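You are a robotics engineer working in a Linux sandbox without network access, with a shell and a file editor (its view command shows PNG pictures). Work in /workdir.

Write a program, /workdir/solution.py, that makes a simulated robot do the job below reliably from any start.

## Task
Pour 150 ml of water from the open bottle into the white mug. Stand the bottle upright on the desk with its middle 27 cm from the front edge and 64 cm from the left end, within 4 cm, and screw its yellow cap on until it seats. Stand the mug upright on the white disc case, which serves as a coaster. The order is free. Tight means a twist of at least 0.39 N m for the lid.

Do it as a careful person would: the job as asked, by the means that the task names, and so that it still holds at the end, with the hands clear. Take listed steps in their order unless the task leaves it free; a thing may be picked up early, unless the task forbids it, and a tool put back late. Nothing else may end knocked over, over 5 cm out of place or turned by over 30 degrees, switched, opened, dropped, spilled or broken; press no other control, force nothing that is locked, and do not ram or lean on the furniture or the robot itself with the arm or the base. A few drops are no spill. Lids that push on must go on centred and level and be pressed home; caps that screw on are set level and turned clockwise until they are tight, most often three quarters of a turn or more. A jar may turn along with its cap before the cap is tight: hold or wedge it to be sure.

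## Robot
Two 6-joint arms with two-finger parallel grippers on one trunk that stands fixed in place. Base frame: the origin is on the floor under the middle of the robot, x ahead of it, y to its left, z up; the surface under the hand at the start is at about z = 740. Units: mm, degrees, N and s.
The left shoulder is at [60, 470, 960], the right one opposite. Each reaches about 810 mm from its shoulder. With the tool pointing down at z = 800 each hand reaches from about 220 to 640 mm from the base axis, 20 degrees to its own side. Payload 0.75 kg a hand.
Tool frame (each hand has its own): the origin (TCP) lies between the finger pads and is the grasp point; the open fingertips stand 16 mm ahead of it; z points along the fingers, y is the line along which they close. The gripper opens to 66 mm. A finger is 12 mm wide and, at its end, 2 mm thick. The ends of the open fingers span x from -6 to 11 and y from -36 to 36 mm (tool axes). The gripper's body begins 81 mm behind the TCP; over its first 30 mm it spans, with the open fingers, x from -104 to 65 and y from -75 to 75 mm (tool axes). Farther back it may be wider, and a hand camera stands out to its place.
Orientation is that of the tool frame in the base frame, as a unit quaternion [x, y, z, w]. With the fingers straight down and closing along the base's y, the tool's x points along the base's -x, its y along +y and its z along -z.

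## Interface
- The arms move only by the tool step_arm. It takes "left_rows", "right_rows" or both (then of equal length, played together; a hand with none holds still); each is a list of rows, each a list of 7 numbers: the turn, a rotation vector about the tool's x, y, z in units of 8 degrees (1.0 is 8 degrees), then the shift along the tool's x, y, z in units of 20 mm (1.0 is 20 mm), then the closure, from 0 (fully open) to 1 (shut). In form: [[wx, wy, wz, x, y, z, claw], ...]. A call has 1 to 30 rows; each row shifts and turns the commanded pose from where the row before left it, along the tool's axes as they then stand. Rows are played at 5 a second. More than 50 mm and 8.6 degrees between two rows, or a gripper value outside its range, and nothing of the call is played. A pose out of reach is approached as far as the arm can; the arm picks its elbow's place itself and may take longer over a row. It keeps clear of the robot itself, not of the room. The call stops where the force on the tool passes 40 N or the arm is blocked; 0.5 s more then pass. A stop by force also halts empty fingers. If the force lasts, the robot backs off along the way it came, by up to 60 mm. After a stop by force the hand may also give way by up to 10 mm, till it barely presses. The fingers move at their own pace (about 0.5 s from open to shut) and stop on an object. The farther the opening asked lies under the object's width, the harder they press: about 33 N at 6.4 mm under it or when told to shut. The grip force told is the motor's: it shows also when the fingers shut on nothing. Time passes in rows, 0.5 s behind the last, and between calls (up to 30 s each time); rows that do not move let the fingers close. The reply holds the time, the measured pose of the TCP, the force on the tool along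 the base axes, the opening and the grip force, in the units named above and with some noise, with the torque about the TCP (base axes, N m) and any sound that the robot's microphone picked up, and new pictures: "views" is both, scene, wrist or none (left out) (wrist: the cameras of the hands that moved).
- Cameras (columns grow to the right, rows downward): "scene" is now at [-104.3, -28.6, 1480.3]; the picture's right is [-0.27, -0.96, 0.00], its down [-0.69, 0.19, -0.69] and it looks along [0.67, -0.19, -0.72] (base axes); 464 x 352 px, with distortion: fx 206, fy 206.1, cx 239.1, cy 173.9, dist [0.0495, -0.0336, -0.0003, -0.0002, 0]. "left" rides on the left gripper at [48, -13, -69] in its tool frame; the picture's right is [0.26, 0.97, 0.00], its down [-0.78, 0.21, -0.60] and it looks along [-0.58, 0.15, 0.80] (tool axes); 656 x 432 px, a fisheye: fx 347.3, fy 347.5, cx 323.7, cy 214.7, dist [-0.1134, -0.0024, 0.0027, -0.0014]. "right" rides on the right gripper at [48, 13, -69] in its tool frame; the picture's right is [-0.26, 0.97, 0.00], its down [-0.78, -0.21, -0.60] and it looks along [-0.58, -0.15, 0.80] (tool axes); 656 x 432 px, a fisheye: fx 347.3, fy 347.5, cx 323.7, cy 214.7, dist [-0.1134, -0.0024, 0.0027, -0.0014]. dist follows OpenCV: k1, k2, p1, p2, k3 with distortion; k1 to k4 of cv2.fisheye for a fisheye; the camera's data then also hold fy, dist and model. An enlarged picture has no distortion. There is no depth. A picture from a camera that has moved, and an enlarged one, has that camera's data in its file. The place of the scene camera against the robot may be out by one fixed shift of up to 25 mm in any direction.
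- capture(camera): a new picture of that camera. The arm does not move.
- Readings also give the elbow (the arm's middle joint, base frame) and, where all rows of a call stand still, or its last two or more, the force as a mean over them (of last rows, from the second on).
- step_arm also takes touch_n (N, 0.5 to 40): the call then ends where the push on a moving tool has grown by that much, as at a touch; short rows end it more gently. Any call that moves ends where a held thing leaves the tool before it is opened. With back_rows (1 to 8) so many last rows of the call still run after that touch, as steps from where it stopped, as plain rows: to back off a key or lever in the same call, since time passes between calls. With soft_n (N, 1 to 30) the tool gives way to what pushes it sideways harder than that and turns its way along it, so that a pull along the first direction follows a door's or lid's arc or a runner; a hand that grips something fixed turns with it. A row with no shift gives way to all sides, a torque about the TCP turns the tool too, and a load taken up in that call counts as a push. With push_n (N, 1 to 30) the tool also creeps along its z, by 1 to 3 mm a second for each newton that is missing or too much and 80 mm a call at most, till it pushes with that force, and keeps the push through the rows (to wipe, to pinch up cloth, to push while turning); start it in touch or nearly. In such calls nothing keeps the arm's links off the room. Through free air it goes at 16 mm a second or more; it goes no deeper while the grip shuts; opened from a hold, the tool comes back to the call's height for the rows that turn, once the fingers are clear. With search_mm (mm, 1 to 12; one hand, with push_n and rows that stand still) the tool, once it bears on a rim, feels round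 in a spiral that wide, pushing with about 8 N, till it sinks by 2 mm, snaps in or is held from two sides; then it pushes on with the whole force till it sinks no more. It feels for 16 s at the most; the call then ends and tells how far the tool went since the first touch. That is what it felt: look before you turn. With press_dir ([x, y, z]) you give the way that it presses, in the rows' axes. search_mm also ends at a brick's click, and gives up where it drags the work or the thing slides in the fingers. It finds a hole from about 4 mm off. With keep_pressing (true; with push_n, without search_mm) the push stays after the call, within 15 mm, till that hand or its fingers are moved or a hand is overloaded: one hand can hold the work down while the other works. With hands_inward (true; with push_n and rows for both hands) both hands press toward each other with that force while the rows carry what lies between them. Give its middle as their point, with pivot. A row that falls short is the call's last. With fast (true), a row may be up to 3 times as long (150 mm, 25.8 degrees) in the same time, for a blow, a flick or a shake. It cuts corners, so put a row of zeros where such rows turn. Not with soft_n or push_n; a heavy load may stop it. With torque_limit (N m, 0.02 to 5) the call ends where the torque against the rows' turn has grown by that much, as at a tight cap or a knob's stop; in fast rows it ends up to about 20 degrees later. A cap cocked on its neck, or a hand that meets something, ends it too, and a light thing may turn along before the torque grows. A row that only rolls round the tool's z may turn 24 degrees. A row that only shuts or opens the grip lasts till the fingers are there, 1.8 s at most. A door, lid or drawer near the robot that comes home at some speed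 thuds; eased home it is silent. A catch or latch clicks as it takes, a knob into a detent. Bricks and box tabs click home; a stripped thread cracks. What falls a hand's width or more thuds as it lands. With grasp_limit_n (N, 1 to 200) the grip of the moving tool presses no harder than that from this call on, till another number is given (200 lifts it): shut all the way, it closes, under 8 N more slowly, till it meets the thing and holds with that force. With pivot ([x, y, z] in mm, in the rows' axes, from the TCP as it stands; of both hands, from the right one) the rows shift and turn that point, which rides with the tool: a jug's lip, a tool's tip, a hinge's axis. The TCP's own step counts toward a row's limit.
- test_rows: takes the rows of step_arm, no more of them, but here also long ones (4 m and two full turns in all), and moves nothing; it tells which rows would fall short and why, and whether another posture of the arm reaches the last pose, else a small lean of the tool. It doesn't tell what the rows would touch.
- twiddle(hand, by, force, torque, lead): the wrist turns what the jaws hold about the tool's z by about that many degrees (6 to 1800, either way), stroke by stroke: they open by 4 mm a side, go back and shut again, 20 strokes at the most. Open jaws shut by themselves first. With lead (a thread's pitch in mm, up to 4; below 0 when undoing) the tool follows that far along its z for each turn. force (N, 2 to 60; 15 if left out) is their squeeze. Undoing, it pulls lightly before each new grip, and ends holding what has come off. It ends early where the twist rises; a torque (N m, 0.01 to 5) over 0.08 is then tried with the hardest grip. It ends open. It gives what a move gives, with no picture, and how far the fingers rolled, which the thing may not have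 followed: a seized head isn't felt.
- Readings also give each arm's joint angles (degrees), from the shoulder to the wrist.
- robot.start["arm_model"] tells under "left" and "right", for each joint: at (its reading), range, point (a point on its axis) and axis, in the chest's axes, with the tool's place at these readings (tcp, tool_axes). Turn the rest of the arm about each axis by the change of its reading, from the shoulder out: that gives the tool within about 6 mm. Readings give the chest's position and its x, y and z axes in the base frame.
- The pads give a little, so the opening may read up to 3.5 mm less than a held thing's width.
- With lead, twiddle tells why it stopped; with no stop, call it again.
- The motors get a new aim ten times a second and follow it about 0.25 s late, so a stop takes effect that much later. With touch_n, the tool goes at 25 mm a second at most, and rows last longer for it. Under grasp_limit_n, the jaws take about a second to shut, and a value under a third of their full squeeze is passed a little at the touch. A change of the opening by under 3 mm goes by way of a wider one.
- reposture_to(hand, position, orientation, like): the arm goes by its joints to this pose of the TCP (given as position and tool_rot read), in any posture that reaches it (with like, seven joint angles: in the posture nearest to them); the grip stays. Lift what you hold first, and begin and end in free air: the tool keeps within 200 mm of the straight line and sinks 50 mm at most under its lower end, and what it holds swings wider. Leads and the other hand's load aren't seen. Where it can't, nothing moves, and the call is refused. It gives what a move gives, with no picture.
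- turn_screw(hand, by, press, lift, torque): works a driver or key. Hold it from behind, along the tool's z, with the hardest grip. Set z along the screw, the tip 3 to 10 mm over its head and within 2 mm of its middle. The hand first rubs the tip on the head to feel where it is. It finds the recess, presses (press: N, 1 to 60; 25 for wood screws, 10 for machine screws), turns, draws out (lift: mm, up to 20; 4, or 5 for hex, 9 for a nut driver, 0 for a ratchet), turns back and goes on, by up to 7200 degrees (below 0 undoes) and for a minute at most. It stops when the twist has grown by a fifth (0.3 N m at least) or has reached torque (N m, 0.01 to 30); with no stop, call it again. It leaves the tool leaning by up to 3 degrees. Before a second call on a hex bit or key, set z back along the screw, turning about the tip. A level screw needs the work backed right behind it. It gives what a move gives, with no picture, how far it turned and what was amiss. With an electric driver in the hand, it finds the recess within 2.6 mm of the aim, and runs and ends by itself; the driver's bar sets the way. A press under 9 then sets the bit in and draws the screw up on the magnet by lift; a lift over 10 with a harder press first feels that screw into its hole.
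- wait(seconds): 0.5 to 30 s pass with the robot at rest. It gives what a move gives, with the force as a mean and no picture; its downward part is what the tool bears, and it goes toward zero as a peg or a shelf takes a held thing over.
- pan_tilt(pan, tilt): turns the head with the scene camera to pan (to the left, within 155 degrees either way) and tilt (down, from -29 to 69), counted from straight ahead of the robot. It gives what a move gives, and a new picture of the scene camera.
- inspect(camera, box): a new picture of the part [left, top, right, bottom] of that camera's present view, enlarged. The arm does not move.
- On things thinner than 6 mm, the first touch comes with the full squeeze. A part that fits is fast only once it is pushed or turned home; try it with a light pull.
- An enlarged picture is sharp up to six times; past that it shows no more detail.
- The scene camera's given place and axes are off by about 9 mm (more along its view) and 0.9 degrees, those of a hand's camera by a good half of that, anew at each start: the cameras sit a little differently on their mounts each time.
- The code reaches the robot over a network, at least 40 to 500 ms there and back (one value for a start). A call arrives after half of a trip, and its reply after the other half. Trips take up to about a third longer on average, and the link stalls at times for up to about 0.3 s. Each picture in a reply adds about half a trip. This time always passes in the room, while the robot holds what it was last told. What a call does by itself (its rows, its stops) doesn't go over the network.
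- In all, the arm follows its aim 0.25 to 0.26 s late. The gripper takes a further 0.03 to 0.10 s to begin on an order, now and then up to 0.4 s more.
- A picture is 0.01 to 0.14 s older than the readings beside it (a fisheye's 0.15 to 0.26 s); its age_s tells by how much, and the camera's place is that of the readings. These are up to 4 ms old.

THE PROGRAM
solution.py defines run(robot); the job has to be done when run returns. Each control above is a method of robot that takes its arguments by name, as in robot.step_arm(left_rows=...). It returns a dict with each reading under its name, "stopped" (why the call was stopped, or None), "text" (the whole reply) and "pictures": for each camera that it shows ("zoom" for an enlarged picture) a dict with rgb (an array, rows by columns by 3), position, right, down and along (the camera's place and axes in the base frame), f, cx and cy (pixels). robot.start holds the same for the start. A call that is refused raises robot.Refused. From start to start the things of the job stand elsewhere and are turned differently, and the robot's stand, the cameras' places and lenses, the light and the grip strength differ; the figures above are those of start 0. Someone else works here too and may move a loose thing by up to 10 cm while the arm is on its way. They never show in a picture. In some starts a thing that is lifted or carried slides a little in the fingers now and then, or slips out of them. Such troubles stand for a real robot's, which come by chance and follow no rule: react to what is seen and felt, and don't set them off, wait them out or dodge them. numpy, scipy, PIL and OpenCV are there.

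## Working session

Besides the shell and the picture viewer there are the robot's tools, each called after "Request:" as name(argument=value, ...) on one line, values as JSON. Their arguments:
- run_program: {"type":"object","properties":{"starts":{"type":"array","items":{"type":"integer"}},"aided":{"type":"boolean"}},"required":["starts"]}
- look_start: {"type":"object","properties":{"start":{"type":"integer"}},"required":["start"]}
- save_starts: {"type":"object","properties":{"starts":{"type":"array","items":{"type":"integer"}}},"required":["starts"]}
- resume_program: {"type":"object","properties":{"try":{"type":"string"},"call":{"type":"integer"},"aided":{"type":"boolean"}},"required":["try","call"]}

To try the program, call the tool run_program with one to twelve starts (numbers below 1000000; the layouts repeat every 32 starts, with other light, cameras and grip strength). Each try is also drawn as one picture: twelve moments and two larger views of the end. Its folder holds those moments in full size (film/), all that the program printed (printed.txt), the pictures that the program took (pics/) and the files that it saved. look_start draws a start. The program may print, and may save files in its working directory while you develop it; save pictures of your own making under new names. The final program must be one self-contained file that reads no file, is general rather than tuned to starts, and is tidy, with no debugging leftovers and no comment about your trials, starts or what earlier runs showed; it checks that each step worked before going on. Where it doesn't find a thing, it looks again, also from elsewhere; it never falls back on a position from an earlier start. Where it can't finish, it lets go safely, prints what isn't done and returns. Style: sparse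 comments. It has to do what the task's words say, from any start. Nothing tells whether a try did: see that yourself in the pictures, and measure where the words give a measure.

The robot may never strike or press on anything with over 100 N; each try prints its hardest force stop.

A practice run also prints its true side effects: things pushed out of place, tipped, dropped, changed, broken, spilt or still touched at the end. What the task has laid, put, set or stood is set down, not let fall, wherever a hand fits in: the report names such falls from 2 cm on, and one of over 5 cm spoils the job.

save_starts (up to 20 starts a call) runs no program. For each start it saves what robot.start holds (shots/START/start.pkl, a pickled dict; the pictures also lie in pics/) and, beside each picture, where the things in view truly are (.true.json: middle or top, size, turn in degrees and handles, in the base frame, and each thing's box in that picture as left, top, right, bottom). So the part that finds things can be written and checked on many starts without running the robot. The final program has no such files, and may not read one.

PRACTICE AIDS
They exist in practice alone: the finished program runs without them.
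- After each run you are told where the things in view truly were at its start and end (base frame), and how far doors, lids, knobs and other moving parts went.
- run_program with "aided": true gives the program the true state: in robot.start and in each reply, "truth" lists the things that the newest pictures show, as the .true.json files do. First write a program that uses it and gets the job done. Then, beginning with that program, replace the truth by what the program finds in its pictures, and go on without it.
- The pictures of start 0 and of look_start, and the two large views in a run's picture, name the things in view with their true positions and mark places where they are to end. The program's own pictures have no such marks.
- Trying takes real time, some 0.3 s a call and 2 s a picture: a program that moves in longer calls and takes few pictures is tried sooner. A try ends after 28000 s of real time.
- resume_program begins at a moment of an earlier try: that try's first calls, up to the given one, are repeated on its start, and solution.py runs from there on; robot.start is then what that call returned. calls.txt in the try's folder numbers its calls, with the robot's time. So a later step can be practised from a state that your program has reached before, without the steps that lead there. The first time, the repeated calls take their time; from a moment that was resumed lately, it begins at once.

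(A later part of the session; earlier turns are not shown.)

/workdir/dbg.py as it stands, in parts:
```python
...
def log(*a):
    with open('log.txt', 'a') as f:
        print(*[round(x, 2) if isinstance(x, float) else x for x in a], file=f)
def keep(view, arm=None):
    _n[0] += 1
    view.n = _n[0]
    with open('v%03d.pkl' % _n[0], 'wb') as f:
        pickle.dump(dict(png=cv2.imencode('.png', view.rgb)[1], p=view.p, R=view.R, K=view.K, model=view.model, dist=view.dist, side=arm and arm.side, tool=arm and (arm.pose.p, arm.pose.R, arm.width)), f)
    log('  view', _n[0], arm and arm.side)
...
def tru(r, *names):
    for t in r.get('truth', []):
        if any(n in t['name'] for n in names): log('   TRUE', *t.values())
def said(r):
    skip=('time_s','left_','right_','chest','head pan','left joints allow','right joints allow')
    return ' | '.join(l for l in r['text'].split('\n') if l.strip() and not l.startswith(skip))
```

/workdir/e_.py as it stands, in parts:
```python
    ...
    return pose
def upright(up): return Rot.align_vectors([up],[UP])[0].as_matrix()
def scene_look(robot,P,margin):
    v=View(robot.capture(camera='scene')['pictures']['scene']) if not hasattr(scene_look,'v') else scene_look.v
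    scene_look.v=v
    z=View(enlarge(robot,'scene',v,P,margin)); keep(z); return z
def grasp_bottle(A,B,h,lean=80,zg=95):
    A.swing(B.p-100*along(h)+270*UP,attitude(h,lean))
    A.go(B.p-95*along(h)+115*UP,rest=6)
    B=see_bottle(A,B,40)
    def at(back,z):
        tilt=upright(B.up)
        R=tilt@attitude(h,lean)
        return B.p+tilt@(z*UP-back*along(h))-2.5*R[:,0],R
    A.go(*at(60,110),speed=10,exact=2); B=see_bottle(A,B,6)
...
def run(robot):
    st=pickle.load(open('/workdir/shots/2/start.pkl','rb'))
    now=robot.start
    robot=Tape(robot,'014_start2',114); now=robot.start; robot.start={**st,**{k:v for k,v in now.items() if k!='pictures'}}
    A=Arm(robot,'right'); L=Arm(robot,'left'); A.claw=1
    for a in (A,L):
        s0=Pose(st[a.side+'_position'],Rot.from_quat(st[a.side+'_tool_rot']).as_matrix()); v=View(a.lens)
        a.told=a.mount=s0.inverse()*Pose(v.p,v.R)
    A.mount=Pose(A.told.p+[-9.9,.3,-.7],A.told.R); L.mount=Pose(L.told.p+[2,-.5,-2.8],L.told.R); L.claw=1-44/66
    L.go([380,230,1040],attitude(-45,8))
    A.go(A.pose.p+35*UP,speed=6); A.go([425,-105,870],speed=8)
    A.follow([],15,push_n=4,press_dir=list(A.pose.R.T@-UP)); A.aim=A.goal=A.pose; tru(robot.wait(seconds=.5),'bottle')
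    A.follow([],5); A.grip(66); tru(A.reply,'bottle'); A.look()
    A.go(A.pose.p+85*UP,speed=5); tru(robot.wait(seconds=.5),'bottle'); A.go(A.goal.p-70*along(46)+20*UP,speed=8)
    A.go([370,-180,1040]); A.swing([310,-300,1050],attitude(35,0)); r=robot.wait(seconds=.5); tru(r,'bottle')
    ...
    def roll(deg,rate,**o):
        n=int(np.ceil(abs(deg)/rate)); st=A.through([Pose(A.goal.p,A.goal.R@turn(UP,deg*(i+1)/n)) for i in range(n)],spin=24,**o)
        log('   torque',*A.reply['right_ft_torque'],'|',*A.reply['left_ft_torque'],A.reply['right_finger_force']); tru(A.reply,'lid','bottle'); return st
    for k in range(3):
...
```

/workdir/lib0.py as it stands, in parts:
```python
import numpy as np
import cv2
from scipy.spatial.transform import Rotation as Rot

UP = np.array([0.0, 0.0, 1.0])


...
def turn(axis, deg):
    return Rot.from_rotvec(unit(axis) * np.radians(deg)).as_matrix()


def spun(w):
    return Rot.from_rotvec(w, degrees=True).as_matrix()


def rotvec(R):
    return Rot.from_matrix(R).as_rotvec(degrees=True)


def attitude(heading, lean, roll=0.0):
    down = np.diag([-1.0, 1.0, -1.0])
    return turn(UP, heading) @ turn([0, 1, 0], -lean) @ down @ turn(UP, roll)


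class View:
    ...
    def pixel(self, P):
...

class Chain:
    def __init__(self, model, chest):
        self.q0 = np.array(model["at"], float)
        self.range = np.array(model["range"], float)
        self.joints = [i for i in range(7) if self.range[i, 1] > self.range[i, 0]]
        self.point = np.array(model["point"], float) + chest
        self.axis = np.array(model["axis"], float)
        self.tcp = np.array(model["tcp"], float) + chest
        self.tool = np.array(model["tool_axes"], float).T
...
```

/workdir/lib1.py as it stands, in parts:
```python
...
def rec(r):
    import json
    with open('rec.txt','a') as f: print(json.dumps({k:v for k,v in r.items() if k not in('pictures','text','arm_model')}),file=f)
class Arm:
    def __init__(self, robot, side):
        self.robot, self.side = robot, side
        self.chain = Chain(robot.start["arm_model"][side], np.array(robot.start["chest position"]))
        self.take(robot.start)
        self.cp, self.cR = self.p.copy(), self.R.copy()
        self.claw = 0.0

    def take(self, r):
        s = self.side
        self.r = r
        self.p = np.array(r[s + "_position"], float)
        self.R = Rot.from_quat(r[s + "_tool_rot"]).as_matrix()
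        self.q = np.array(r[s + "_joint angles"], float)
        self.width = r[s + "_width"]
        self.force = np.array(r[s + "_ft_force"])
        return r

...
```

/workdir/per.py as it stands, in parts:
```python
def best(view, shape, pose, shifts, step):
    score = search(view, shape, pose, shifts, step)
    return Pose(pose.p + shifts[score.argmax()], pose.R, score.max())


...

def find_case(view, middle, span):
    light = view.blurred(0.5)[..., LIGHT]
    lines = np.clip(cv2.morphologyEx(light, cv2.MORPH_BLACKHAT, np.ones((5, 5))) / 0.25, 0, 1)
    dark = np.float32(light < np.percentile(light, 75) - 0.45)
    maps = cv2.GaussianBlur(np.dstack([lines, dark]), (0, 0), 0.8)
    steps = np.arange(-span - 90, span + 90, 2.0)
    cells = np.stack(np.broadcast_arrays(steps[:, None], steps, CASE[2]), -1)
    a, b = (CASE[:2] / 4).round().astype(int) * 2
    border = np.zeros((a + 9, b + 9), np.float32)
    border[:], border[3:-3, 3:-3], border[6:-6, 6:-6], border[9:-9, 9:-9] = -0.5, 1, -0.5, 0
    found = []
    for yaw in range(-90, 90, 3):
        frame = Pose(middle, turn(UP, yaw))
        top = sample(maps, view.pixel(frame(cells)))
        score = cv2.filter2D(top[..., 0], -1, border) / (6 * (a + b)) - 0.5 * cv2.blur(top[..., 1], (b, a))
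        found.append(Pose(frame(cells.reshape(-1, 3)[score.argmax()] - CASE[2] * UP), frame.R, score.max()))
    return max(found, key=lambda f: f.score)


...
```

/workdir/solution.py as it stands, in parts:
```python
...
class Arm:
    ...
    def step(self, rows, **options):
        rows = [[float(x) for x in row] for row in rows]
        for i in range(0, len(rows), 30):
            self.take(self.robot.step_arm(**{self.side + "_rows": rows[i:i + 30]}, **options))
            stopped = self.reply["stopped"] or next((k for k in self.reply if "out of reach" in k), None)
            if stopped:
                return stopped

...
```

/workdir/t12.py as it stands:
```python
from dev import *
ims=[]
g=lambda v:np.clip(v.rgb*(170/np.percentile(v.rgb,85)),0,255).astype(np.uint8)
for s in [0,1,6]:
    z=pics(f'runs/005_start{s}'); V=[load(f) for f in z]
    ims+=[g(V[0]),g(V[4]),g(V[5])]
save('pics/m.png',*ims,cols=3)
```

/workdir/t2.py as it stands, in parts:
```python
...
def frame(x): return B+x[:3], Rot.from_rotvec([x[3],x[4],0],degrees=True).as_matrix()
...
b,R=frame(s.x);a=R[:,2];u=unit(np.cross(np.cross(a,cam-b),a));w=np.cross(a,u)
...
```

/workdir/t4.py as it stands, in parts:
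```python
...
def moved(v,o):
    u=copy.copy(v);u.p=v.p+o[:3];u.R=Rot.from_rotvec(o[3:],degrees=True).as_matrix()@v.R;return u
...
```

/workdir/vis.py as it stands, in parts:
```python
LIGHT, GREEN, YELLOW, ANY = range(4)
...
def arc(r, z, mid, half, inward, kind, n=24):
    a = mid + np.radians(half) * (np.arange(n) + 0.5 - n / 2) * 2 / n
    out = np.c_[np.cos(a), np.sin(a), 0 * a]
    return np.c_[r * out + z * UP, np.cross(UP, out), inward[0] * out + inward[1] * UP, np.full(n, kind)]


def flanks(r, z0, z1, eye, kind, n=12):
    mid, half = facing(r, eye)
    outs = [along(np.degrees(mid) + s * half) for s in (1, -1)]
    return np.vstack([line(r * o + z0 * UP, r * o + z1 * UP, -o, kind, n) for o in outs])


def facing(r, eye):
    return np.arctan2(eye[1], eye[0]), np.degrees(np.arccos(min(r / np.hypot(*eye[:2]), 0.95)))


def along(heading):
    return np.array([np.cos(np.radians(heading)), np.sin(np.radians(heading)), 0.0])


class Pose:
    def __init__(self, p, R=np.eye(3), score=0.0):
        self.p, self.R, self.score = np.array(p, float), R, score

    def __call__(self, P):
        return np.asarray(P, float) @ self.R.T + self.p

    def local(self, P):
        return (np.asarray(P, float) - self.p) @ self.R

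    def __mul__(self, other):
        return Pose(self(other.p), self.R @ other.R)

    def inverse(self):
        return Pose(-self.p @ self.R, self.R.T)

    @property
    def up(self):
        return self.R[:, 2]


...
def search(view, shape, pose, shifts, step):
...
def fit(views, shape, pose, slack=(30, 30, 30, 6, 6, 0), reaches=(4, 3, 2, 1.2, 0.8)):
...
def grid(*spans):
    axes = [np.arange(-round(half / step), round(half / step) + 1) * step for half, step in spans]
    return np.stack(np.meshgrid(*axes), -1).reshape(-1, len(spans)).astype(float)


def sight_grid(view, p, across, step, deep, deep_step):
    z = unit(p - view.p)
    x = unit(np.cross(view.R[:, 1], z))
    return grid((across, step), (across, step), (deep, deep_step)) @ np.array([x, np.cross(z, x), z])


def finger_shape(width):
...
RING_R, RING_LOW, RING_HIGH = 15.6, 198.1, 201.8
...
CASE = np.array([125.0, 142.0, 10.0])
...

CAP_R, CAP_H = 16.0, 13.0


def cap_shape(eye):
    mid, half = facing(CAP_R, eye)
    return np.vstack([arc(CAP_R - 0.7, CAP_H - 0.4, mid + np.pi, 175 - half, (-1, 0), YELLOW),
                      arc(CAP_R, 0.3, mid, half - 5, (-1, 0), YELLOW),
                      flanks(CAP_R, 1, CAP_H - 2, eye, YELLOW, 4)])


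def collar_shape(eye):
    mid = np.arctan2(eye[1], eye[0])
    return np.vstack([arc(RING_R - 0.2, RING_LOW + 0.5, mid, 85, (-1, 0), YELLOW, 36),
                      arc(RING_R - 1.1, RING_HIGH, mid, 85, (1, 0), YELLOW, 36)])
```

View /workdir/pics/m.png

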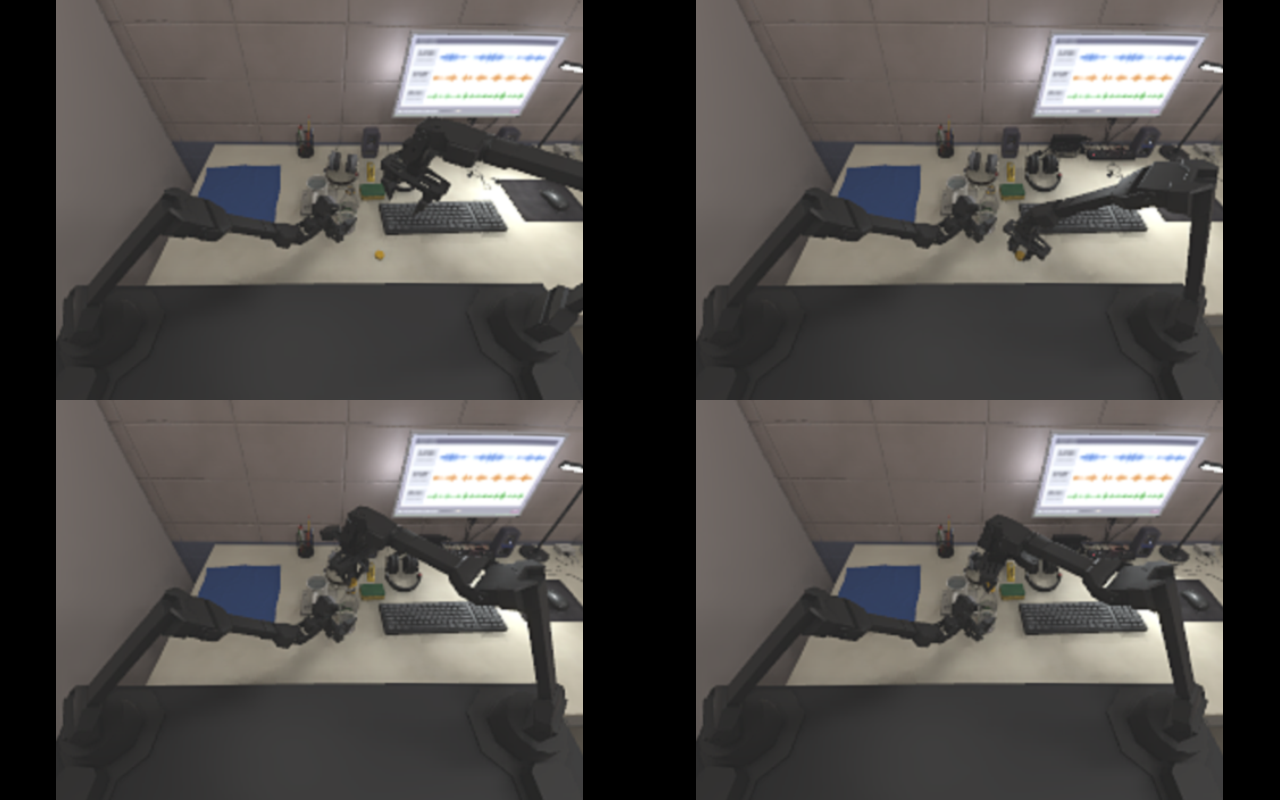

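```bash
cd /workdir; mkdir -p old; cp lib0.py vis.py per.py arm.py dbg.py dev.py mk.sh old/; mv e.py e2.py e3.py e_.py e_common.py lib1.py t1.py t2.py t3.py t4.py t5.py t6.py t8.py t9.py t10.py t11.py t12.py old/
python3 - <<'E'
import re
s=open('lib0.py').read()
s=s[:s.index('class Chain:')].rstrip()+'\n'
s=s.replace('''import numpy as np
import cv2
from scipy.spatial.transform import Rotation as Rot

UP = np.array([0.0, 0.0, 1.0])
''','''from collections import namedtuple
from itertools import product

import cv2
import numpy as np
from scipy.spatial.transform import Rotation as Rot

UP = np.array([0.0, 0.0, 1.0])


class Missed(Exception):
    pass


def check(ok, trouble):
    if not ok:
        raise Missed(trouble)
''')
s=s.replace('''def attitude(''','''def upright(up):
    return spun(np.degrees(np.cross(UP, up)))


def bearing(v):
    return np.degrees(np.arctan2(v[1], v[0]))


def apart(a, b):
    return np.linalg.norm((np.asarray(a) - b)[..., :2], axis=-1)


def attitude(''')
open('lib0.py','w').write(s)
v=open('vis.py').read()
v=v.replace('''    @property
    def up(self):''','''    def moved(self, by):
        return Pose(self.p + by, self.R)

    def toward(self, other, n):
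        w = rotvec(other.R @ self.R.T)
        return [Pose(self.p + (other.p - self.p) * t, spun(w * t) @ self.R) for t in np.arange(1, n + 1) / n]

    @property
    def up(self):''')
a=v.index('def cap_shape(eye):'); b=v.index('def collar_shape')
v=v[:a]+'''def cap_shape(eye, low=0.0, high=CAP_H):
    mid, half = facing(CAP_R, eye)
    return np.vstack([arc(CAP_R - 0.7, high - 0.4, mid + np.pi, 175 - half, (-1, 0), YELLOW),
                      arc(CAP_R, low + 0.3, mid, half - 5, (-1, 0), YELLOW),
                      flanks(CAP_R, high - CAP_H + 1, high - 2, eye, YELLOW, 4)])


def crown_shape(eye):
    return cap_shape(eye, RING_LOW, CROWN)


'''+v[b:]
v=v.replace('CAP_R, CAP_H = 16.0, 13.0','CAP_R, CAP_H = 16.0, 13.0\nMOUTH, CROWN = 213.0, 218.0')
open('vis.py','w').write(v)
p=open('per.py').read()
p=p.replace('''def find_case(view, middle, span):''','''def case_guesses(view, middle, span):''')
p=p.replace('''        found.append(Pose(frame(cells.reshape(-1, 3)[score.argmax()] - CASE[2] * UP), frame.R, score.max()))
    return max(found, key=lambda f: f.score)
''','''        score[apart(cells, 0) > span] = -1
        for _ in range(3):
            cell = cells.reshape(-1, 3)[score.argmax()]
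            found.append(Pose(frame(cell - CASE[2] * UP), frame.R, score.max()))
            score[apart(cells, cell) < 20] = -1
    return distinct(found, 5)


def distinct(found, n):
    kept = []
    for pose in sorted(found, key=lambda f: -f.score):
        if len(kept) < n and all(apart(pose.p, k.p) > 15 for k in kept):
            kept.append(pose)
    return kept


def guesses(view, kind, middle, span):
    if kind is COASTER:
        return case_guesses(view, middle, span)
    shifts = grid((span, 2.5), (span, 2.5), (0, 1))
    score = search(view, kind.shapes[-1] if kind is BOTTLE else kind.shapes[0], Pose(middle), shifts, 2.5)
    return distinct([Pose(middle + shifts[i], score=score[i]) for i in np.argsort(score)[-200:]], 3)
''')
p='''

# posts: upright cylinders (x, top, radius) that the hands keep clear of
Kind = namedtuple("Kind", "name shapes low high radius grain least posts")
BOTTLE = Kind("bottle", (label_shape, bottle_shape), 60, 205, 35, 2.0, 0.25, ((0, 150, 33), (0, 185, 26), (0, 220, 17)))
MUG = Kind("mug", (rim_shape, mug_shape), 0, 95, 45, 2.0, 0.45, ((0, 95, 40), (50, 84, 9), (66, 80, 12)))
COASTER = Kind("disc case", (case_shape,), 0, 10, 95, 2.0, 0.4, ())
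CAP = Kind("cap", (cap_shape,), 0, 13, 22, 1.5, 0.45, ((0, 13, 16),))
NECK = Kind("bottle's neck", (collar_shape,), 198, 202, 22, 0.8, 0.35, ())
TOP = Kind("cap on the bottle", (crown_shape,), 198, 218, 22, 1.5, 0.4, ())
'''+p
open('per.py','w').write(p)
E
cat > arm.py <<'E'


def enlarge(robot, camera, view, points, margin):
    points = np.asarray(points, float).reshape(-1, 3)
    uv = view.pixel((points[:, None] + margin * np.vstack([np.eye(3), -np.eye(3)])).reshape(-1, 3))
    size = np.array(view.rgb.shape[1::-1], float)
    half = np.clip(np.ptp(uv, axis=0), size / 6, size) / 2
    mid = np.clip((uv.min(0) + uv.max(0)) / 2, half, size - half)
    return View(robot.inspect(camera=camera, box=[float(x) for x in (*(mid - half), *(mid + half))])["pictures"]["zoom"])


class Head:
    def __init__(self, robot):
        self.robot = robot
        self.view = None

    def face(self, pan=0, tilt=48):
        self.view = View(self.robot.pan_tilt(pan=pan, tilt=tilt)["pictures"]["scene"])

    def look(self, points, margin):
        view = enlarge(self.robot, "scene", self.view, points, margin)
        keep(view)
        return view


DESK_Z, SAFE_Z = 740.0, 1055.0
STAND_FRONT, STAND_TOP = 170.0, 835.0
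# balls (x, y, z, radius) that enclose the open hand, in tool axes
HAND = np.array([[2, 35, 8, 8], [2, -35, 8, 8], [0, 45, -30, 18], [0, -45, -30, 18], [0, 55, -75, 25], [0, -55, -75, 25],
                 [0, 55, -105, 25], [0, -55, -105, 25], [45, 0, -85, 25], [-80, 0, -100, 28], [-40, 0, -110, 35],
                 [0, 0, -120, 50], [0, 0, -160, 45], [0, 0, -200, 50]], float)


class Arm:
    def __init__(self, robot, side):
        self.robot, self.side = robot, side
        self.outward = 1 if side == "left" else -1
        model = robot.start["arm_model"][side]
        joints = np.array([model["point"][i] for i in (1, 3, 5)] + [model["tcp"]]) + robot.start["chest position"]
        self.shoulder, self.links = joints[0], np.linalg.norm(np.diff(joints, axis=0), axis=1)
        self.take(robot.start)
        self.aim = self.goal = self.pose
        self.claw, self.opening = 0.0, 66
        self.lens = robot.start["pictures"][side]
        view = View(self.lens)
        self.told = self.mount = self.pose.inverse() * Pose(view.p, view.R)
        self.bias = np.zeros(3)
        self.parked = None
        self.way_back = None

    def take(self, reply):
        s = self.side
        self.reply = reply
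        self.pose = Pose(reply[s + "_position"], Rot.from_quat(reply[s + "_tool_rot"]).as_matrix())
        self.roll = reply[s + "_joint angles"][-1]
        self.width = reply[s + "_width"]
        self.twist = np.array(reply[s + "_ft_torque"]) @ self.pose.up
        return reply

    def radial(self, p):
        return bearing(p - self.shoulder)

    def wrist(self, pose):
        return pose.p - self.links[2] * pose.up - self.shoulder

    def ease(self, pose):
        """Degrees to spare before the arm is stretched, folded or its wrist singular."""
        wrist = self.wrist(pose)
        fold = np.degrees(np.arccos(min(np.linalg.norm(wrist) / self.links[:2].sum(), 1)))
        slope = np.degrees(np.arctan2(np.hypot(*wrist[:2]), wrist[2]))
        forearm = turn(along(bearing(wrist) + 90), slope + fold) @ UP
        bend = np.degrees(np.arccos(np.clip(forearm @ pose.up, -1, 1)))
        return min(fold - 12, 66 - fold, 78 - slope + fold, bend - 18, 120 - bend)

    def room(self, poses, posts=()):
        """The least margin along these poses, in mm or thirds of a degree; below zero they won't do."""
        balls = np.array([pose(HAND[:, :3]) for pose in poses])
        gaps = [np.maximum(balls[..., 0] - STAND_FRONT, balls[..., 2] - STAND_TOP)]
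        gaps += [np.maximum(apart(balls, post[:3]) - post[3], balls[..., 2] - post[2]) for post in posts]
        return min((np.array(gaps) - HAND[:, 3]).min() - 8, 3 * min(map(self.ease, poses)), 20)

    def play(self, poses, rest=0, **options):
        rows, last = [], self.aim
        for pose in poses:
            rows.append([*(rotvec(last.R.T @ pose.R) / 8), *(last.local(pose.p) / 20), self.claw])
            last = pose
        rows = np.array(rows + [[0] * 6 + [self.claw]] * rest).tolist()
        for i in range(0, len(rows), 30):
            reply = self.take(self.robot.step_arm(**{self.side + "_rows": rows[i:i + 30]}, **options))
            stopped = reply["stopped"] or next((key for key in reply if "out of reach" in key), None)
            log_move(self)
            if stopped:
                self.aim = self.goal = self.pose
                raise Missed(f"the {self.side} arm stopped: {stopped}")
        self.aim = last

    def through(self, poses, speed=35, spin=7, rest=0, within=None):
        """Moves by the poses, keeping the lead that the command needs over the soft joints."""
        shift, twist = self.aim.p - self.goal.p, self.aim.R @ self.goal.R.T
        steps = [self.aim]
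        for pose in poses:
            a, b = steps[-1], Pose(pose.p + shift, twist @ pose.R)
            rows = max(1, np.linalg.norm(b.p - a.p) / speed, np.linalg.norm(rotvec(b.R @ a.R.T)) / spin)
            steps += a.toward(b, int(np.ceil(rows)))
        self.parked, self.goal = None, poses[-1]
        if self.way_back is not None:
            self.way_back += poses
        self.play(steps[1:], max(rest, 2 if within else 0))
        if within:
            self.trim(within)

    def go(self, pose, **options):
        self.through([pose], **options)

    def trim(self, within):
        for _ in range(6):
            d, w = self.goal.p - self.pose.p, rotvec(self.goal.R @ self.pose.R.T)
            if np.linalg.norm(d * [1, 1, 0.5]) < within and np.linalg.norm(w) < 0.5 + 0.4 * within:
                break
            aim = Pose(self.aim.p + np.clip(d * [0.8, 0.8, 0.6], -8, 8), spun(np.clip(0.6 * w, -2, 2)) @ self.aim.R)
            if np.linalg.norm(aim.p - self.goal.p) > 40:
                break
            self.play([aim], 2)

    def park(self, sideways=False):
        if self.parked is not sideways:
            if sideways:
                heading = -8 * self.outward
                pose = Pose(self.shoulder + 460 * along(heading) + 100 * UP, attitude(heading, 90))
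            else:
                pose = Pose(self.shoulder + 340 * along(0) + 140 * UP, attitude(0, 0))
            self.take(self.robot.reposture_to(hand=self.side, position=pose.p.tolist(), like=[0, 20, 0, 100, 0, 0, 0],
                                              orientation=Rot.from_matrix(pose.R).as_quat().tolist()))
            self.aim = self.goal = pose
            self.parked = sideways
            log_move(self)

    def open(self, opening=None):
        self.opening = opening or self.opening
        self.claw, self.way_back = 1 - self.opening / 66, None
        self.play([], 4)

    def close(self, widths, gently=False):
        self.claw, self.widths = 1.0, widths
        if gently:
            self.play([], 6, grasp_limit_n=8)
        self.play([], 5, grasp_limit_n=200)
        check(self.holds(), f"the {self.side} hand's grip missed")

    def holds(self):
        return self.claw == 1 and self.widths[0] < self.width < self.widths[1]

    def lift(self, height):
        self.way_back = [self.goal.moved(height * UP)]
        self.go(self.goal.moved(height * UP), speed=6, rest=2)
        self.check_load()

    def check_load(self):
        check(self.holds(), f"the {self.side} hand lost what it held")

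    def press(self, force, rows, **options):
        self.play([], rows, push_n=force, press_dir=(self.aim.R.T @ -UP).tolist(), **options)
        self.aim = self.goal = self.pose

    def set_down(self):
        self.press(4, 18)
        self.way_back = None

    def leave(self):
        """Puts back what is still carried, lets go and withdraws upward."""
        if self.parked is not None:
            return
        if self.way_back and self.holds():
            self.through(self.way_back[::-1], speed=10, spin=4, within=5)
            self.set_down()
        self.open()
        sideways = bool(self.goal.up[2] > -0.4)
        top = Pose([*self.goal.p[:2], max(SAFE_Z, self.goal.p[2])],
                   attitude(bearing(self.goal.up), 90) if sideways else self.goal.R)
        while np.linalg.norm(self.wrist(top)) > 585:
            top = top.moved(-10 * along(self.radial(top.p)))
        self.go(self.goal.moved(np.clip(SAFE_Z - self.goal.p[2], 0, 80) * UP), speed=5)
        self.go(top, speed=15)
        self.park(sideways)

    def look(self, points, margin):
        view, eye = View(self.lens), self.pose * self.mount
        view.p, view.R = eye.p, eye.R
        view = enlarge(self.robot, self.side, view, points, margin)
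        self.pose = Pose(view.p, view.R) * self.told.inverse()
        eye = self.pose * self.mount
        view.p, view.R = eye.p, eye.R
        keep(view, self)
        return view

    def see(self, kind, guess, span=0, tilt=6):
        ends = guess([kind.low * UP, kind.high * UP])
        view, g = self.look(ends, kind.radius + span), kind.grain
        if span:
            guess = best(view, kind.shapes[0], guess, sight_grid(view, ends.mean(0), span, g, 0.7 * span, 3 * g), g)
        for shape in kind.shapes:
            guess = fit([view], shape, guess, (30, 30, 30, tilt, tilt, 0), g * np.array([2.5, 2, 1.5, 1, 0.6, 0.4]))
        log('   see', kind.name, guess.p, guess.up[:2] * 57.3, guess.score, 'in tool', self.pose.local(guess(kind.high * UP)))
        check(guess.score > kind.least, f"the {self.side} hand's camera lost sight of the {kind.name}")
        return guess

    def calibrate(self):
        """Finds the camera's true mount from the fingertips, seen against the bare desk."""
        for x, y, heading in ((280, 400, 80), (290, 350, 100), (300, 300, 60)):
            low = Pose([x, y * self.outward, DESK_Z + 100], attitude(-heading * self.outward, 0))
            self.through([Pose([*low.p[:2], SAFE_Z], low.R), low], speed=45, spin=8, rest=5)
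            view, shape = self.look(self.pose([[0, 42, 10], [0, -42, 10]]), 14), finger_shape(self.width)
            found = best(view, shape, self.pose, grid((16, 1.2), (16, 1.2), (16, 2)) @ view.R.T, 1.2)
            found = fit([view], shape, found, (9, 9, 9, 0.5, 0.5, 0.5), (2, 1.5, 1, 0.6, 0.4))
            log('calib', self.side, found.score, (found.inverse() * Pose(view.p, view.R)).p - self.told.p)
            self.go(Pose([*low.p[:2], SAFE_Z], low.R), speed=45)
            if found.score > 0.7:
                self.mount = found.inverse() * Pose(view.p, view.R)
                break
        self.park()
E
cat >> dbg.py <<'E'
def log_move(a):
    r=a.reply
    log(a.side, '#%d'%getattr(Tape,'n',0), 't', r['time_s'], 'goal', a.goal.p, 'err', a.pose.p - a.goal.p, rotvec(a.pose.R @ a.goal.R.T), 'F', np.array(r[a.side+'_ft_force']).round(), 'q', np.array(r[a.side+'_joint angles'])[[0,1,3,4,5,6]].round(), 'w', a.width, said(r))
def log_true(robot,*names):
    if 'truth' in robot.start: tru(robot.capture(camera='scene'),*names)
E
cat > e.py <<'E'
def run(robot):
    head=Head(robot); arms=[Arm(robot,s) for s in ('left','right')]
    for a in arms: a.calibrate()
    head.face(); mid=np.array([450,-50,740.])
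    v=head.look(mid+np.array([[-200,-250,0],[200,250,0],[-200,250,0],[200,-250,0],[100,0,210]]),10)
    F={}
    for k in (BOTTLE,MUG,CAP,COASTER):
        G=guesses(v,k,mid+[70,0,0]*np.array(k is COASTER),200 if k is COASTER else 260); log(k.name,[(g.p.round(),round(float(g.score),2)) for g in G])
        for g in G[:2]:
            z=head.look(g([k.low*UP,k.high*UP]),k.radius+15)
            f=fit([z],k.shapes[-1],g,(30,30,30,.5,.5,3*(k is COASTER))); log('   ',f.p,f.score)
            F.setdefault(k,f)
    head.look([[290,400,740],[550,640,740],[290,640,740]],10)
    head.face(-45,40)
    head.look([F[CAP].p],40); head.look([[0,-830,740],[260,-830,740],[0,-1270,740],[260,-1270,740]],10)
    json.dump(robot.capture(camera='scene').get('truth',[])+robot.start['truth'],open('truth.json','w'))
E
cat > mk.sh <<'E'
cat lib0.py vis.py per.py dbg.py arm.py $@ > solution.py; python3 -m py_compile solution.py; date
E
sh mk.sh e.py
```

```text
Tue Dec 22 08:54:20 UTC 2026
```

Request:
run_program(starts=[2,4,5,8,10,14,18,22,25,27,29,31], aided=true)

```text
start 2: the program ran to its end; ended at 36 s after 23 calls; force stops 0; side effects: none; picture: runs/016_start2/film.png
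truly, at the start (base frame, mm): water bottle middle [468.0, -143.0, 846.0], turned 125.0 degrees; mug middle [366.0, 63.0, 787.0], turned 162.0 degrees; left desk end top [465.0, -105.0, 740.0], turned -90.0 degrees; sealed white disc case middle [540.0, 0.0, 745.0], turned -90.0 degrees; lid middle [310.0, -200.0, 746.0], turned -90.0 degrees
truly, at the end (base frame, mm): water bottle middle [468.0, -143.0, 846.0], turned 125.0 degrees; mug middle [366.0, 63.0, 787.0], turned 162.0 degrees; left desk end top [465.0, -105.0, 740.0], turned -90.0 degrees; sealed white disc case middle [540.0, 0.0, 745.0], turned -90.0 degrees; keyboard middle [465.0, -450.0, 753.0], turned -88.0 degrees; microfibre cloth middle [601.0, 329.0, 743.0], its own corners [[424.0, 487.0, 743.0], [445.0, 164.0, 744.0], [767.0, 178.0, 743.0], [747.0, 500.0, 745.0]], 100% lying open; lid middle [310.0, -200.0, 746.0], turned -90.0 degrees

start 4: the program ran to its end; ended at 30 s after 23 calls; force stops 0; side effects: none; picture: runs/016_start4/film.png
truly, at the start (base frame, mm): water bottle middle [391.0, -63.0, 846.0], turned 32.0 degrees; mug middle [376.0, 63.0, 787.0], turned -109.0 degrees; left desk end top [465.0, -105.0, 740.0], turned -90.0 degrees; sealed white disc case middle [540.0, 0.0, 745.0], turned -90.0 degrees; lid middle [310.0, -200.0, 746.0], turned -90.0 degrees; sponge middle [588.0, -210.0, 756.0]; keyboard middle [465.0, -450.0, 753.0], turned -88.0 degrees
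truly, at the end (base frame, mm): water bottle middle [391.0, -63.0, 846.0], turned 32.0 degrees; mug middle [376.0, 63.0, 787.0], turned -109.0 degrees; left desk end top [465.0, -105.0, 740.0], turned -90.0 degrees; sealed white disc case middle [540.0, 0.0, 745.0], turned -90.0 degrees; keyboard middle [465.0, -450.0, 753.0], turned -88.0 degrees; microfibre cloth middle [601.0, 329.0, 743.0], its own corners [[424.0, 487.0, 743.0], [445.0, 164.0, 744.0], [767.0, 178.0, 743.0], [747.0, 500.0, 745.0]], 100% lying open; lid middle [310.0, -200.0, 746.0], turned -90.0 degrees

start 5: the program ran to its end; ended at 23 s after 23 calls; force stops 0; side effects: none; picture: runs/016_start5/film.png
truly, at the start (base frame, mm): water bottle middle [408.0, -1.0, 846.0], turned 90.0 degrees; mug middle [375.0, 134.0, 787.0], turned -85.0 degrees; left desk end top [465.0, -55.0, 740.0], turned -90.0 degrees; sealed white disc case middle [540.0, 50.0, 745.0], turned -90.0 degrees; lid middle [310.0, -150.0, 746.0], turned -90.0 degrees; sponge middle [588.0, -160.0, 756.0]
truly, at the end (base frame, mm): water bottle middle [408.0, -1.0, 846.0], turned 90.0 degrees; mug middle [375.0, 134.0, 787.0], turned -85.0 degrees; left desk end top [465.0, -55.0, 740.0], turned -90.0 degrees; sealed white disc case middle [540.0, 50.0, 745.0], turned -90.0 degrees; keyboard middle [465.0, -400.0, 753.0], turned -88.0 degrees; microfibre cloth middle [601.0, 379.0, 743.0], its own corners [[424.0, 537.0, 743.0], [445.0, 214.0, 744.0], [768.0, 228.0, 743.0], [747.0, 550.0, 745.0]], 100% lying open

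start 8: the program ran to its end; ended at 29 s after 23 calls; force stops 0; side effects: none; picture: runs/016_start8/film.png
truly, at the start (base frame, mm): water bottle middle [403.0, -174.0, 846.0], turned -180.0 degrees; mug middle [400.0, 60.0, 787.0], turned -108.0 degrees; left desk end top [465.0, -105.0, 740.0], turned -90.0 degrees; sealed white disc case middle [540.0, 0.0, 745.0], turned -90.0 degrees; lid middle [310.0, -200.0, 746.0], turned -90.0 degrees; sponge middle [588.0, -210.0, 756.0]; keyboard middle [465.0, -450.0, 753.0], turned -88.0 degrees; black headphones middle [684.0, -350.0, 783.0], turned -90.0 degrees
truly, at the end (base frame, mm): water bottle middle [403.0, -174.0, 846.0], turned -180.0 degrees; mug middle [400.0, 60.0, 787.0], turned -108.0 degrees; left desk end top [465.0, -105.0, 740.0], turned -90.0 degrees; sealed white disc case middle [540.0, 0.0, 745.0], turned -90.0 degrees; keyboard middle [465.0, -450.0, 753.0], turned -88.0 degrees; microfibre cloth middle [601.0, 329.0, 743.0], its own corners [[424.0, 487.0, 743.0], [445.0, 164.0, 744.0], [767.0, 178.0, 743.0], [747.0, 500.0, 745.0]], 100% lying open

start 10: the program ran to its end; ended at 24 s after 23 calls; force stops 0; side effects: none; picture: runs/016_start10/film.png
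truly, at the start (base frame, mm): water bottle middle [404.0, 18.0, 846.0], turned 87.0 degrees; mug middle [399.0, 146.0, 787.0], turned -82.0 degrees; left desk end top [465.0, -55.0, 740.0], turned -90.0 degrees; sealed white disc case middle [540.0, 50.0, 745.0], turned -90.0 degrees; lid middle [310.0, -150.0, 746.0], turned -90.0 degrees; sponge middle [588.0, -160.0, 756.0]; keyboard middle [465.0, -400.0, 753.0], turned -88.0 degrees
truly, at the end (base frame, mm): water bottle middle [404.0, 18.0, 846.0], turned 87.0 degrees; mug middle [399.0, 146.0, 787.0], turned -82.0 degrees; left desk end top [465.0, -55.0, 740.0], turned -90.0 degrees; sealed white disc case middle [540.0, 50.0, 745.0], turned -90.0 degrees; keyboard middle [465.0, -400.0, 753.0], turned -88.0 degrees; microfibre cloth middle [601.0, 379.0, 743.0], its own corners [[424.0, 537.0, 743.0], [445.0, 214.0, 744.0], [768.0, 228.0, 743.0], [747.0, 550.0, 745.0]], 100% lying open

start 14: the program ran to its end; ended at 24 s after 23 calls; force stops 0; side effects: none; picture: runs/016_start14/film.png
truly, at the start (base frame, mm): water bottle middle [406.0, -84.0, 846.0], turned -22.0 degrees; mug middle [414.0, 33.0, 787.0], turned -95.0 degrees; left desk end top [465.0, -155.0, 740.0], turned -90.0 degrees; sealed white disc case middle [540.0, -50.0, 745.0], turned -90.0 degrees; lid middle [310.0, -250.0, 746.0], turned -90.0 degrees
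truly, at the end (base frame, mm): water bottle middle [406.0, -84.0, 846.0], turned -22.0 degrees; mug middle [414.0, 33.0, 787.0], turned -95.0 degrees; left desk end top [465.0, -155.0, 740.0], turned -90.0 degrees; sealed white disc case middle [540.0, -50.0, 745.0], turned -90.0 degrees; keyboard middle [465.0, -500.0, 753.0], turned -88.0 degrees; lid middle [310.0, -250.0, 746.0], turned -90.0 degrees; sponge middle [588.0, -260.0, 756.0]; microfibre cloth middle [601.0, 279.0, 743.0], its own corners [[424.0, 437.0, 743.0], [445.0, 114.0, 744.0], [767.0, 128.0, 743.0], [747.0, 450.0, 745.0]], 100% lying open

start 18: the program ran to its end; ended at 28 s after 23 calls; force stops 0; side effects: none; picture: runs/016_start18/film.png
truly, at the start (base frame, mm): water bottle middle [430.0, -170.0, 846.0], turned -60.0 degrees; mug middle [393.0, 30.0, 787.0], turned 176.0 degrees; left desk end top [465.0, -105.0, 740.0], turned -90.0 degrees; sealed white disc case middle [540.0, 0.0, 745.0], turned -90.0 degrees; keyboard middle [465.0, -450.0, 753.0], turned -88.0 degrees; lid middle [310.0, -200.0, 746.0], turned -90.0 degrees; sponge middle [588.0, -210.0, 756.0]; black headphones middle [684.0, -350.0, 783.0], turned -90.0 degrees; snack bar middle [715.0, -222.0, 750.0], turned -6.0 degrees
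truly, at the end (base frame, mm): water bottle middle [430.0, -170.0, 846.0], turned -60.0 degrees; mug middle [393.0, 30.0, 787.0], turned 176.0 degrees; left desk end top [465.0, -105.0, 740.0], turned -90.0 degrees; sealed white disc case middle [540.0, 0.0, 745.0], turned -90.0 degrees; keyboard middle [465.0, -450.0, 753.0], turned -88.0 degrees; microfibre cloth middle [601.0, 329.0, 743.0], its own corners [[424.0, 487.0, 743.0], [445.0, 164.0, 744.0], [767.0, 178.0, 743.0], [747.0, 500.0, 745.0]], 100% lying open; lid middle [310.0, -200.0, 746.0], turned -90.0 degrees

start 22: the program ran to its end; ended at 34 s after 23 calls; force stops 0; side effects: none; picture: runs/016_start22/film.png
truly, at the start (base frame, mm): water bottle middle [447.0, -133.0, 846.0], turned 79.0 degrees; mug middle [403.0, 20.0, 787.0], turned 116.0 degrees; left desk end top [465.0, -105.0, 740.0], turned -90.0 degrees; sealed white disc case middle [540.0, 0.0, 745.0], turned -90.0 degrees; lid middle [310.0, -200.0, 746.0], turned -90.0 degrees
truly, at the end (base frame, mm): water bottle middle [447.0, -133.0, 846.0], turned 79.0 degrees; mug middle [403.0, 20.0, 787.0], turned 116.0 degrees; left desk end top [465.0, -105.0, 740.0], turned -90.0 degrees; sealed white disc case middle [540.0, 0.0, 745.0], turned -90.0 degrees; keyboard middle [465.0, -450.0, 753.0], turned -88.0 degrees; microfibre cloth middle [601.0, 329.0, 743.0], its own corners [[424.0, 487.0, 743.0], [445.0, 164.0, 744.0], [767.0, 178.0, 743.0], [747.0, 500.0, 745.0]], 100% lying open; lid middle [310.0, -200.0, 746.0], turned -90.0 degrees

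start 25: the program ran to its end; ended at 28 s after 23 calls; force stops 0; side effects: none; picture: runs/016_start25/film.png
truly, at the start (base frame, mm): water bottle middle [458.0, -183.0, 846.0], turned 52.0 degrees; mug middle [394.0, 13.0, 787.0], turned -31.0 degrees; left desk end top [465.0, -155.0, 740.0], turned -90.0 degrees; sealed white disc case middle [540.0, -50.0, 745.0], turned -90.0 degrees; lid middle [310.0, -250.0, 746.0], turned -90.0 degrees; keyboard middle [465.0, -500.0, 753.0], turned -88.0 degrees; sponge middle [588.0, -260.0, 756.0]; black headphones middle [684.0, -400.0, 783.0], turned -90.0 degrees
truly, at the end (base frame, mm): water bottle middle [458.0, -183.0, 846.0], turned 52.0 degrees; mug middle [394.0, 13.0, 787.0], turned -31.0 degrees; left desk end top [465.0, -155.0, 740.0], turned -90.0 degrees; sealed white disc case middle [540.0, -50.0, 745.0], turned -90.0 degrees; keyboard middle [465.0, -500.0, 753.0], turned -88.0 degrees; lid middle [310.0, -250.0, 746.0], turned -90.0 degrees; sponge middle [588.0, -260.0, 756.0]; microfibre cloth middle [601.0, 279.0, 743.0], its own corners [[424.0, 437.0, 743.0], [445.0, 114.0, 744.0], [767.0, 128.0, 743.0], [747.0, 450.0, 745.0]], 100% lying open

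start 27: the program ran to its end; ended at 29 s after 23 calls; force stops 0; side effects: none; picture: runs/016_start27/film.png
truly, at the start (base frame, mm): water bottle middle [461.0, -87.0, 846.0], turned -56.0 degrees; mug middle [475.0, 37.0, 787.0], turned -90.0 degrees; left desk end top [515.0, -155.0, 740.0], turned -90.0 degrees; sealed white disc case middle [590.0, -50.0, 745.0], turned -90.0 degrees; lid middle [360.0, -250.0, 746.0], turned -90.0 degrees
truly, at the end (base frame, mm): water bottle middle [461.0, -87.0, 846.0], turned -56.0 degrees; mug middle [475.0, 37.0, 787.0], turned -90.0 degrees; left desk end top [515.0, -155.0, 740.0], turned -90.0 degrees; sealed white disc case middle [590.0, -50.0, 745.0], turned -90.0 degrees; keyboard middle [515.0, -500.0, 753.0], turned -88.0 degrees; lid middle [360.0, -250.0, 746.0], turned -90.0 degrees

start 29: the program ran to its end; ended at 26 s after 23 calls; force stops 0; side effects: none; picture: runs/016_start29/film.png
truly, at the start (base frame, mm): water bottle middle [497.0, -93.0, 846.0], turned 21.0 degrees; mug middle [391.0, 80.0, 787.0], turned -66.0 degrees; left desk end top [465.0, -55.0, 740.0], turned -90.0 degrees; sealed white disc case middle [540.0, 50.0, 745.0], turned -90.0 degrees; lid middle [310.0, -150.0, 746.0], turned -90.0 degrees; keyboard middle [465.0, -400.0, 753.0], turned -88.0 degrees; sponge middle [588.0, -160.0, 756.0]
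truly, at the end (base frame, mm): water bottle middle [497.0, -93.0, 846.0], turned 21.0 degrees; mug middle [391.0, 80.0, 787.0], turned -66.0 degrees; left desk end top [465.0, -55.0, 740.0], turned -90.0 degrees; sealed white disc case middle [540.0, 50.0, 745.0], turned -90.0 degrees; keyboard middle [465.0, -400.0, 753.0], turned -88.0 degrees; microfibre cloth middle [601.0, 379.0, 743.0], its own corners [[424.0, 537.0, 743.0], [445.0, 214.0, 744.0], [767.0, 228.0, 743.0], [747.0, 550.0, 745.0]], 100% lying open

start 31: the program ran to its end; ended at 24 s after 23 calls; force stops 0; side effects: none; picture: runs/016_start31/film.png
truly, at the start (base frame, mm): water bottle middle [404.0, -95.0, 846.0], turned 90.0 degrees; mug middle [363.0, 9.0, 787.0], turned -154.0 degrees; left desk end top [465.0, -155.0, 740.0], turned -90.0 degrees; sealed white disc case middle [540.0, -50.0, 745.0], turned -90.0 degrees; lid middle [310.0, -250.0, 746.0], turned -90.0 degrees
truly, at the end (base frame, mm): water bottle middle [404.0, -95.0, 846.0], turned 90.0 degrees; mug middle [363.0, 9.0, 787.0], turned -154.0 degrees; left desk end top [465.0, -155.0, 740.0], turned -90.0 degrees; sealed white disc case middle [540.0, -50.0, 745.0], turned -90.0 degrees; keyboard middle [465.0, -500.0, 753.0], turned -88.0 degrees; lid middle [310.0, -250.0, 746.0], turned -90.0 degrees; sponge middle [588.0, -260.0, 756.0]; microfibre cloth middle [601.0, 279.0, 743.0], its own corners [[424.0, 437.0, 743.0], [445.0, 114.0, 744.0], [767.0, 128.0, 743.0], [747.0, 450.0, 745.0]], 100% lying open
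```

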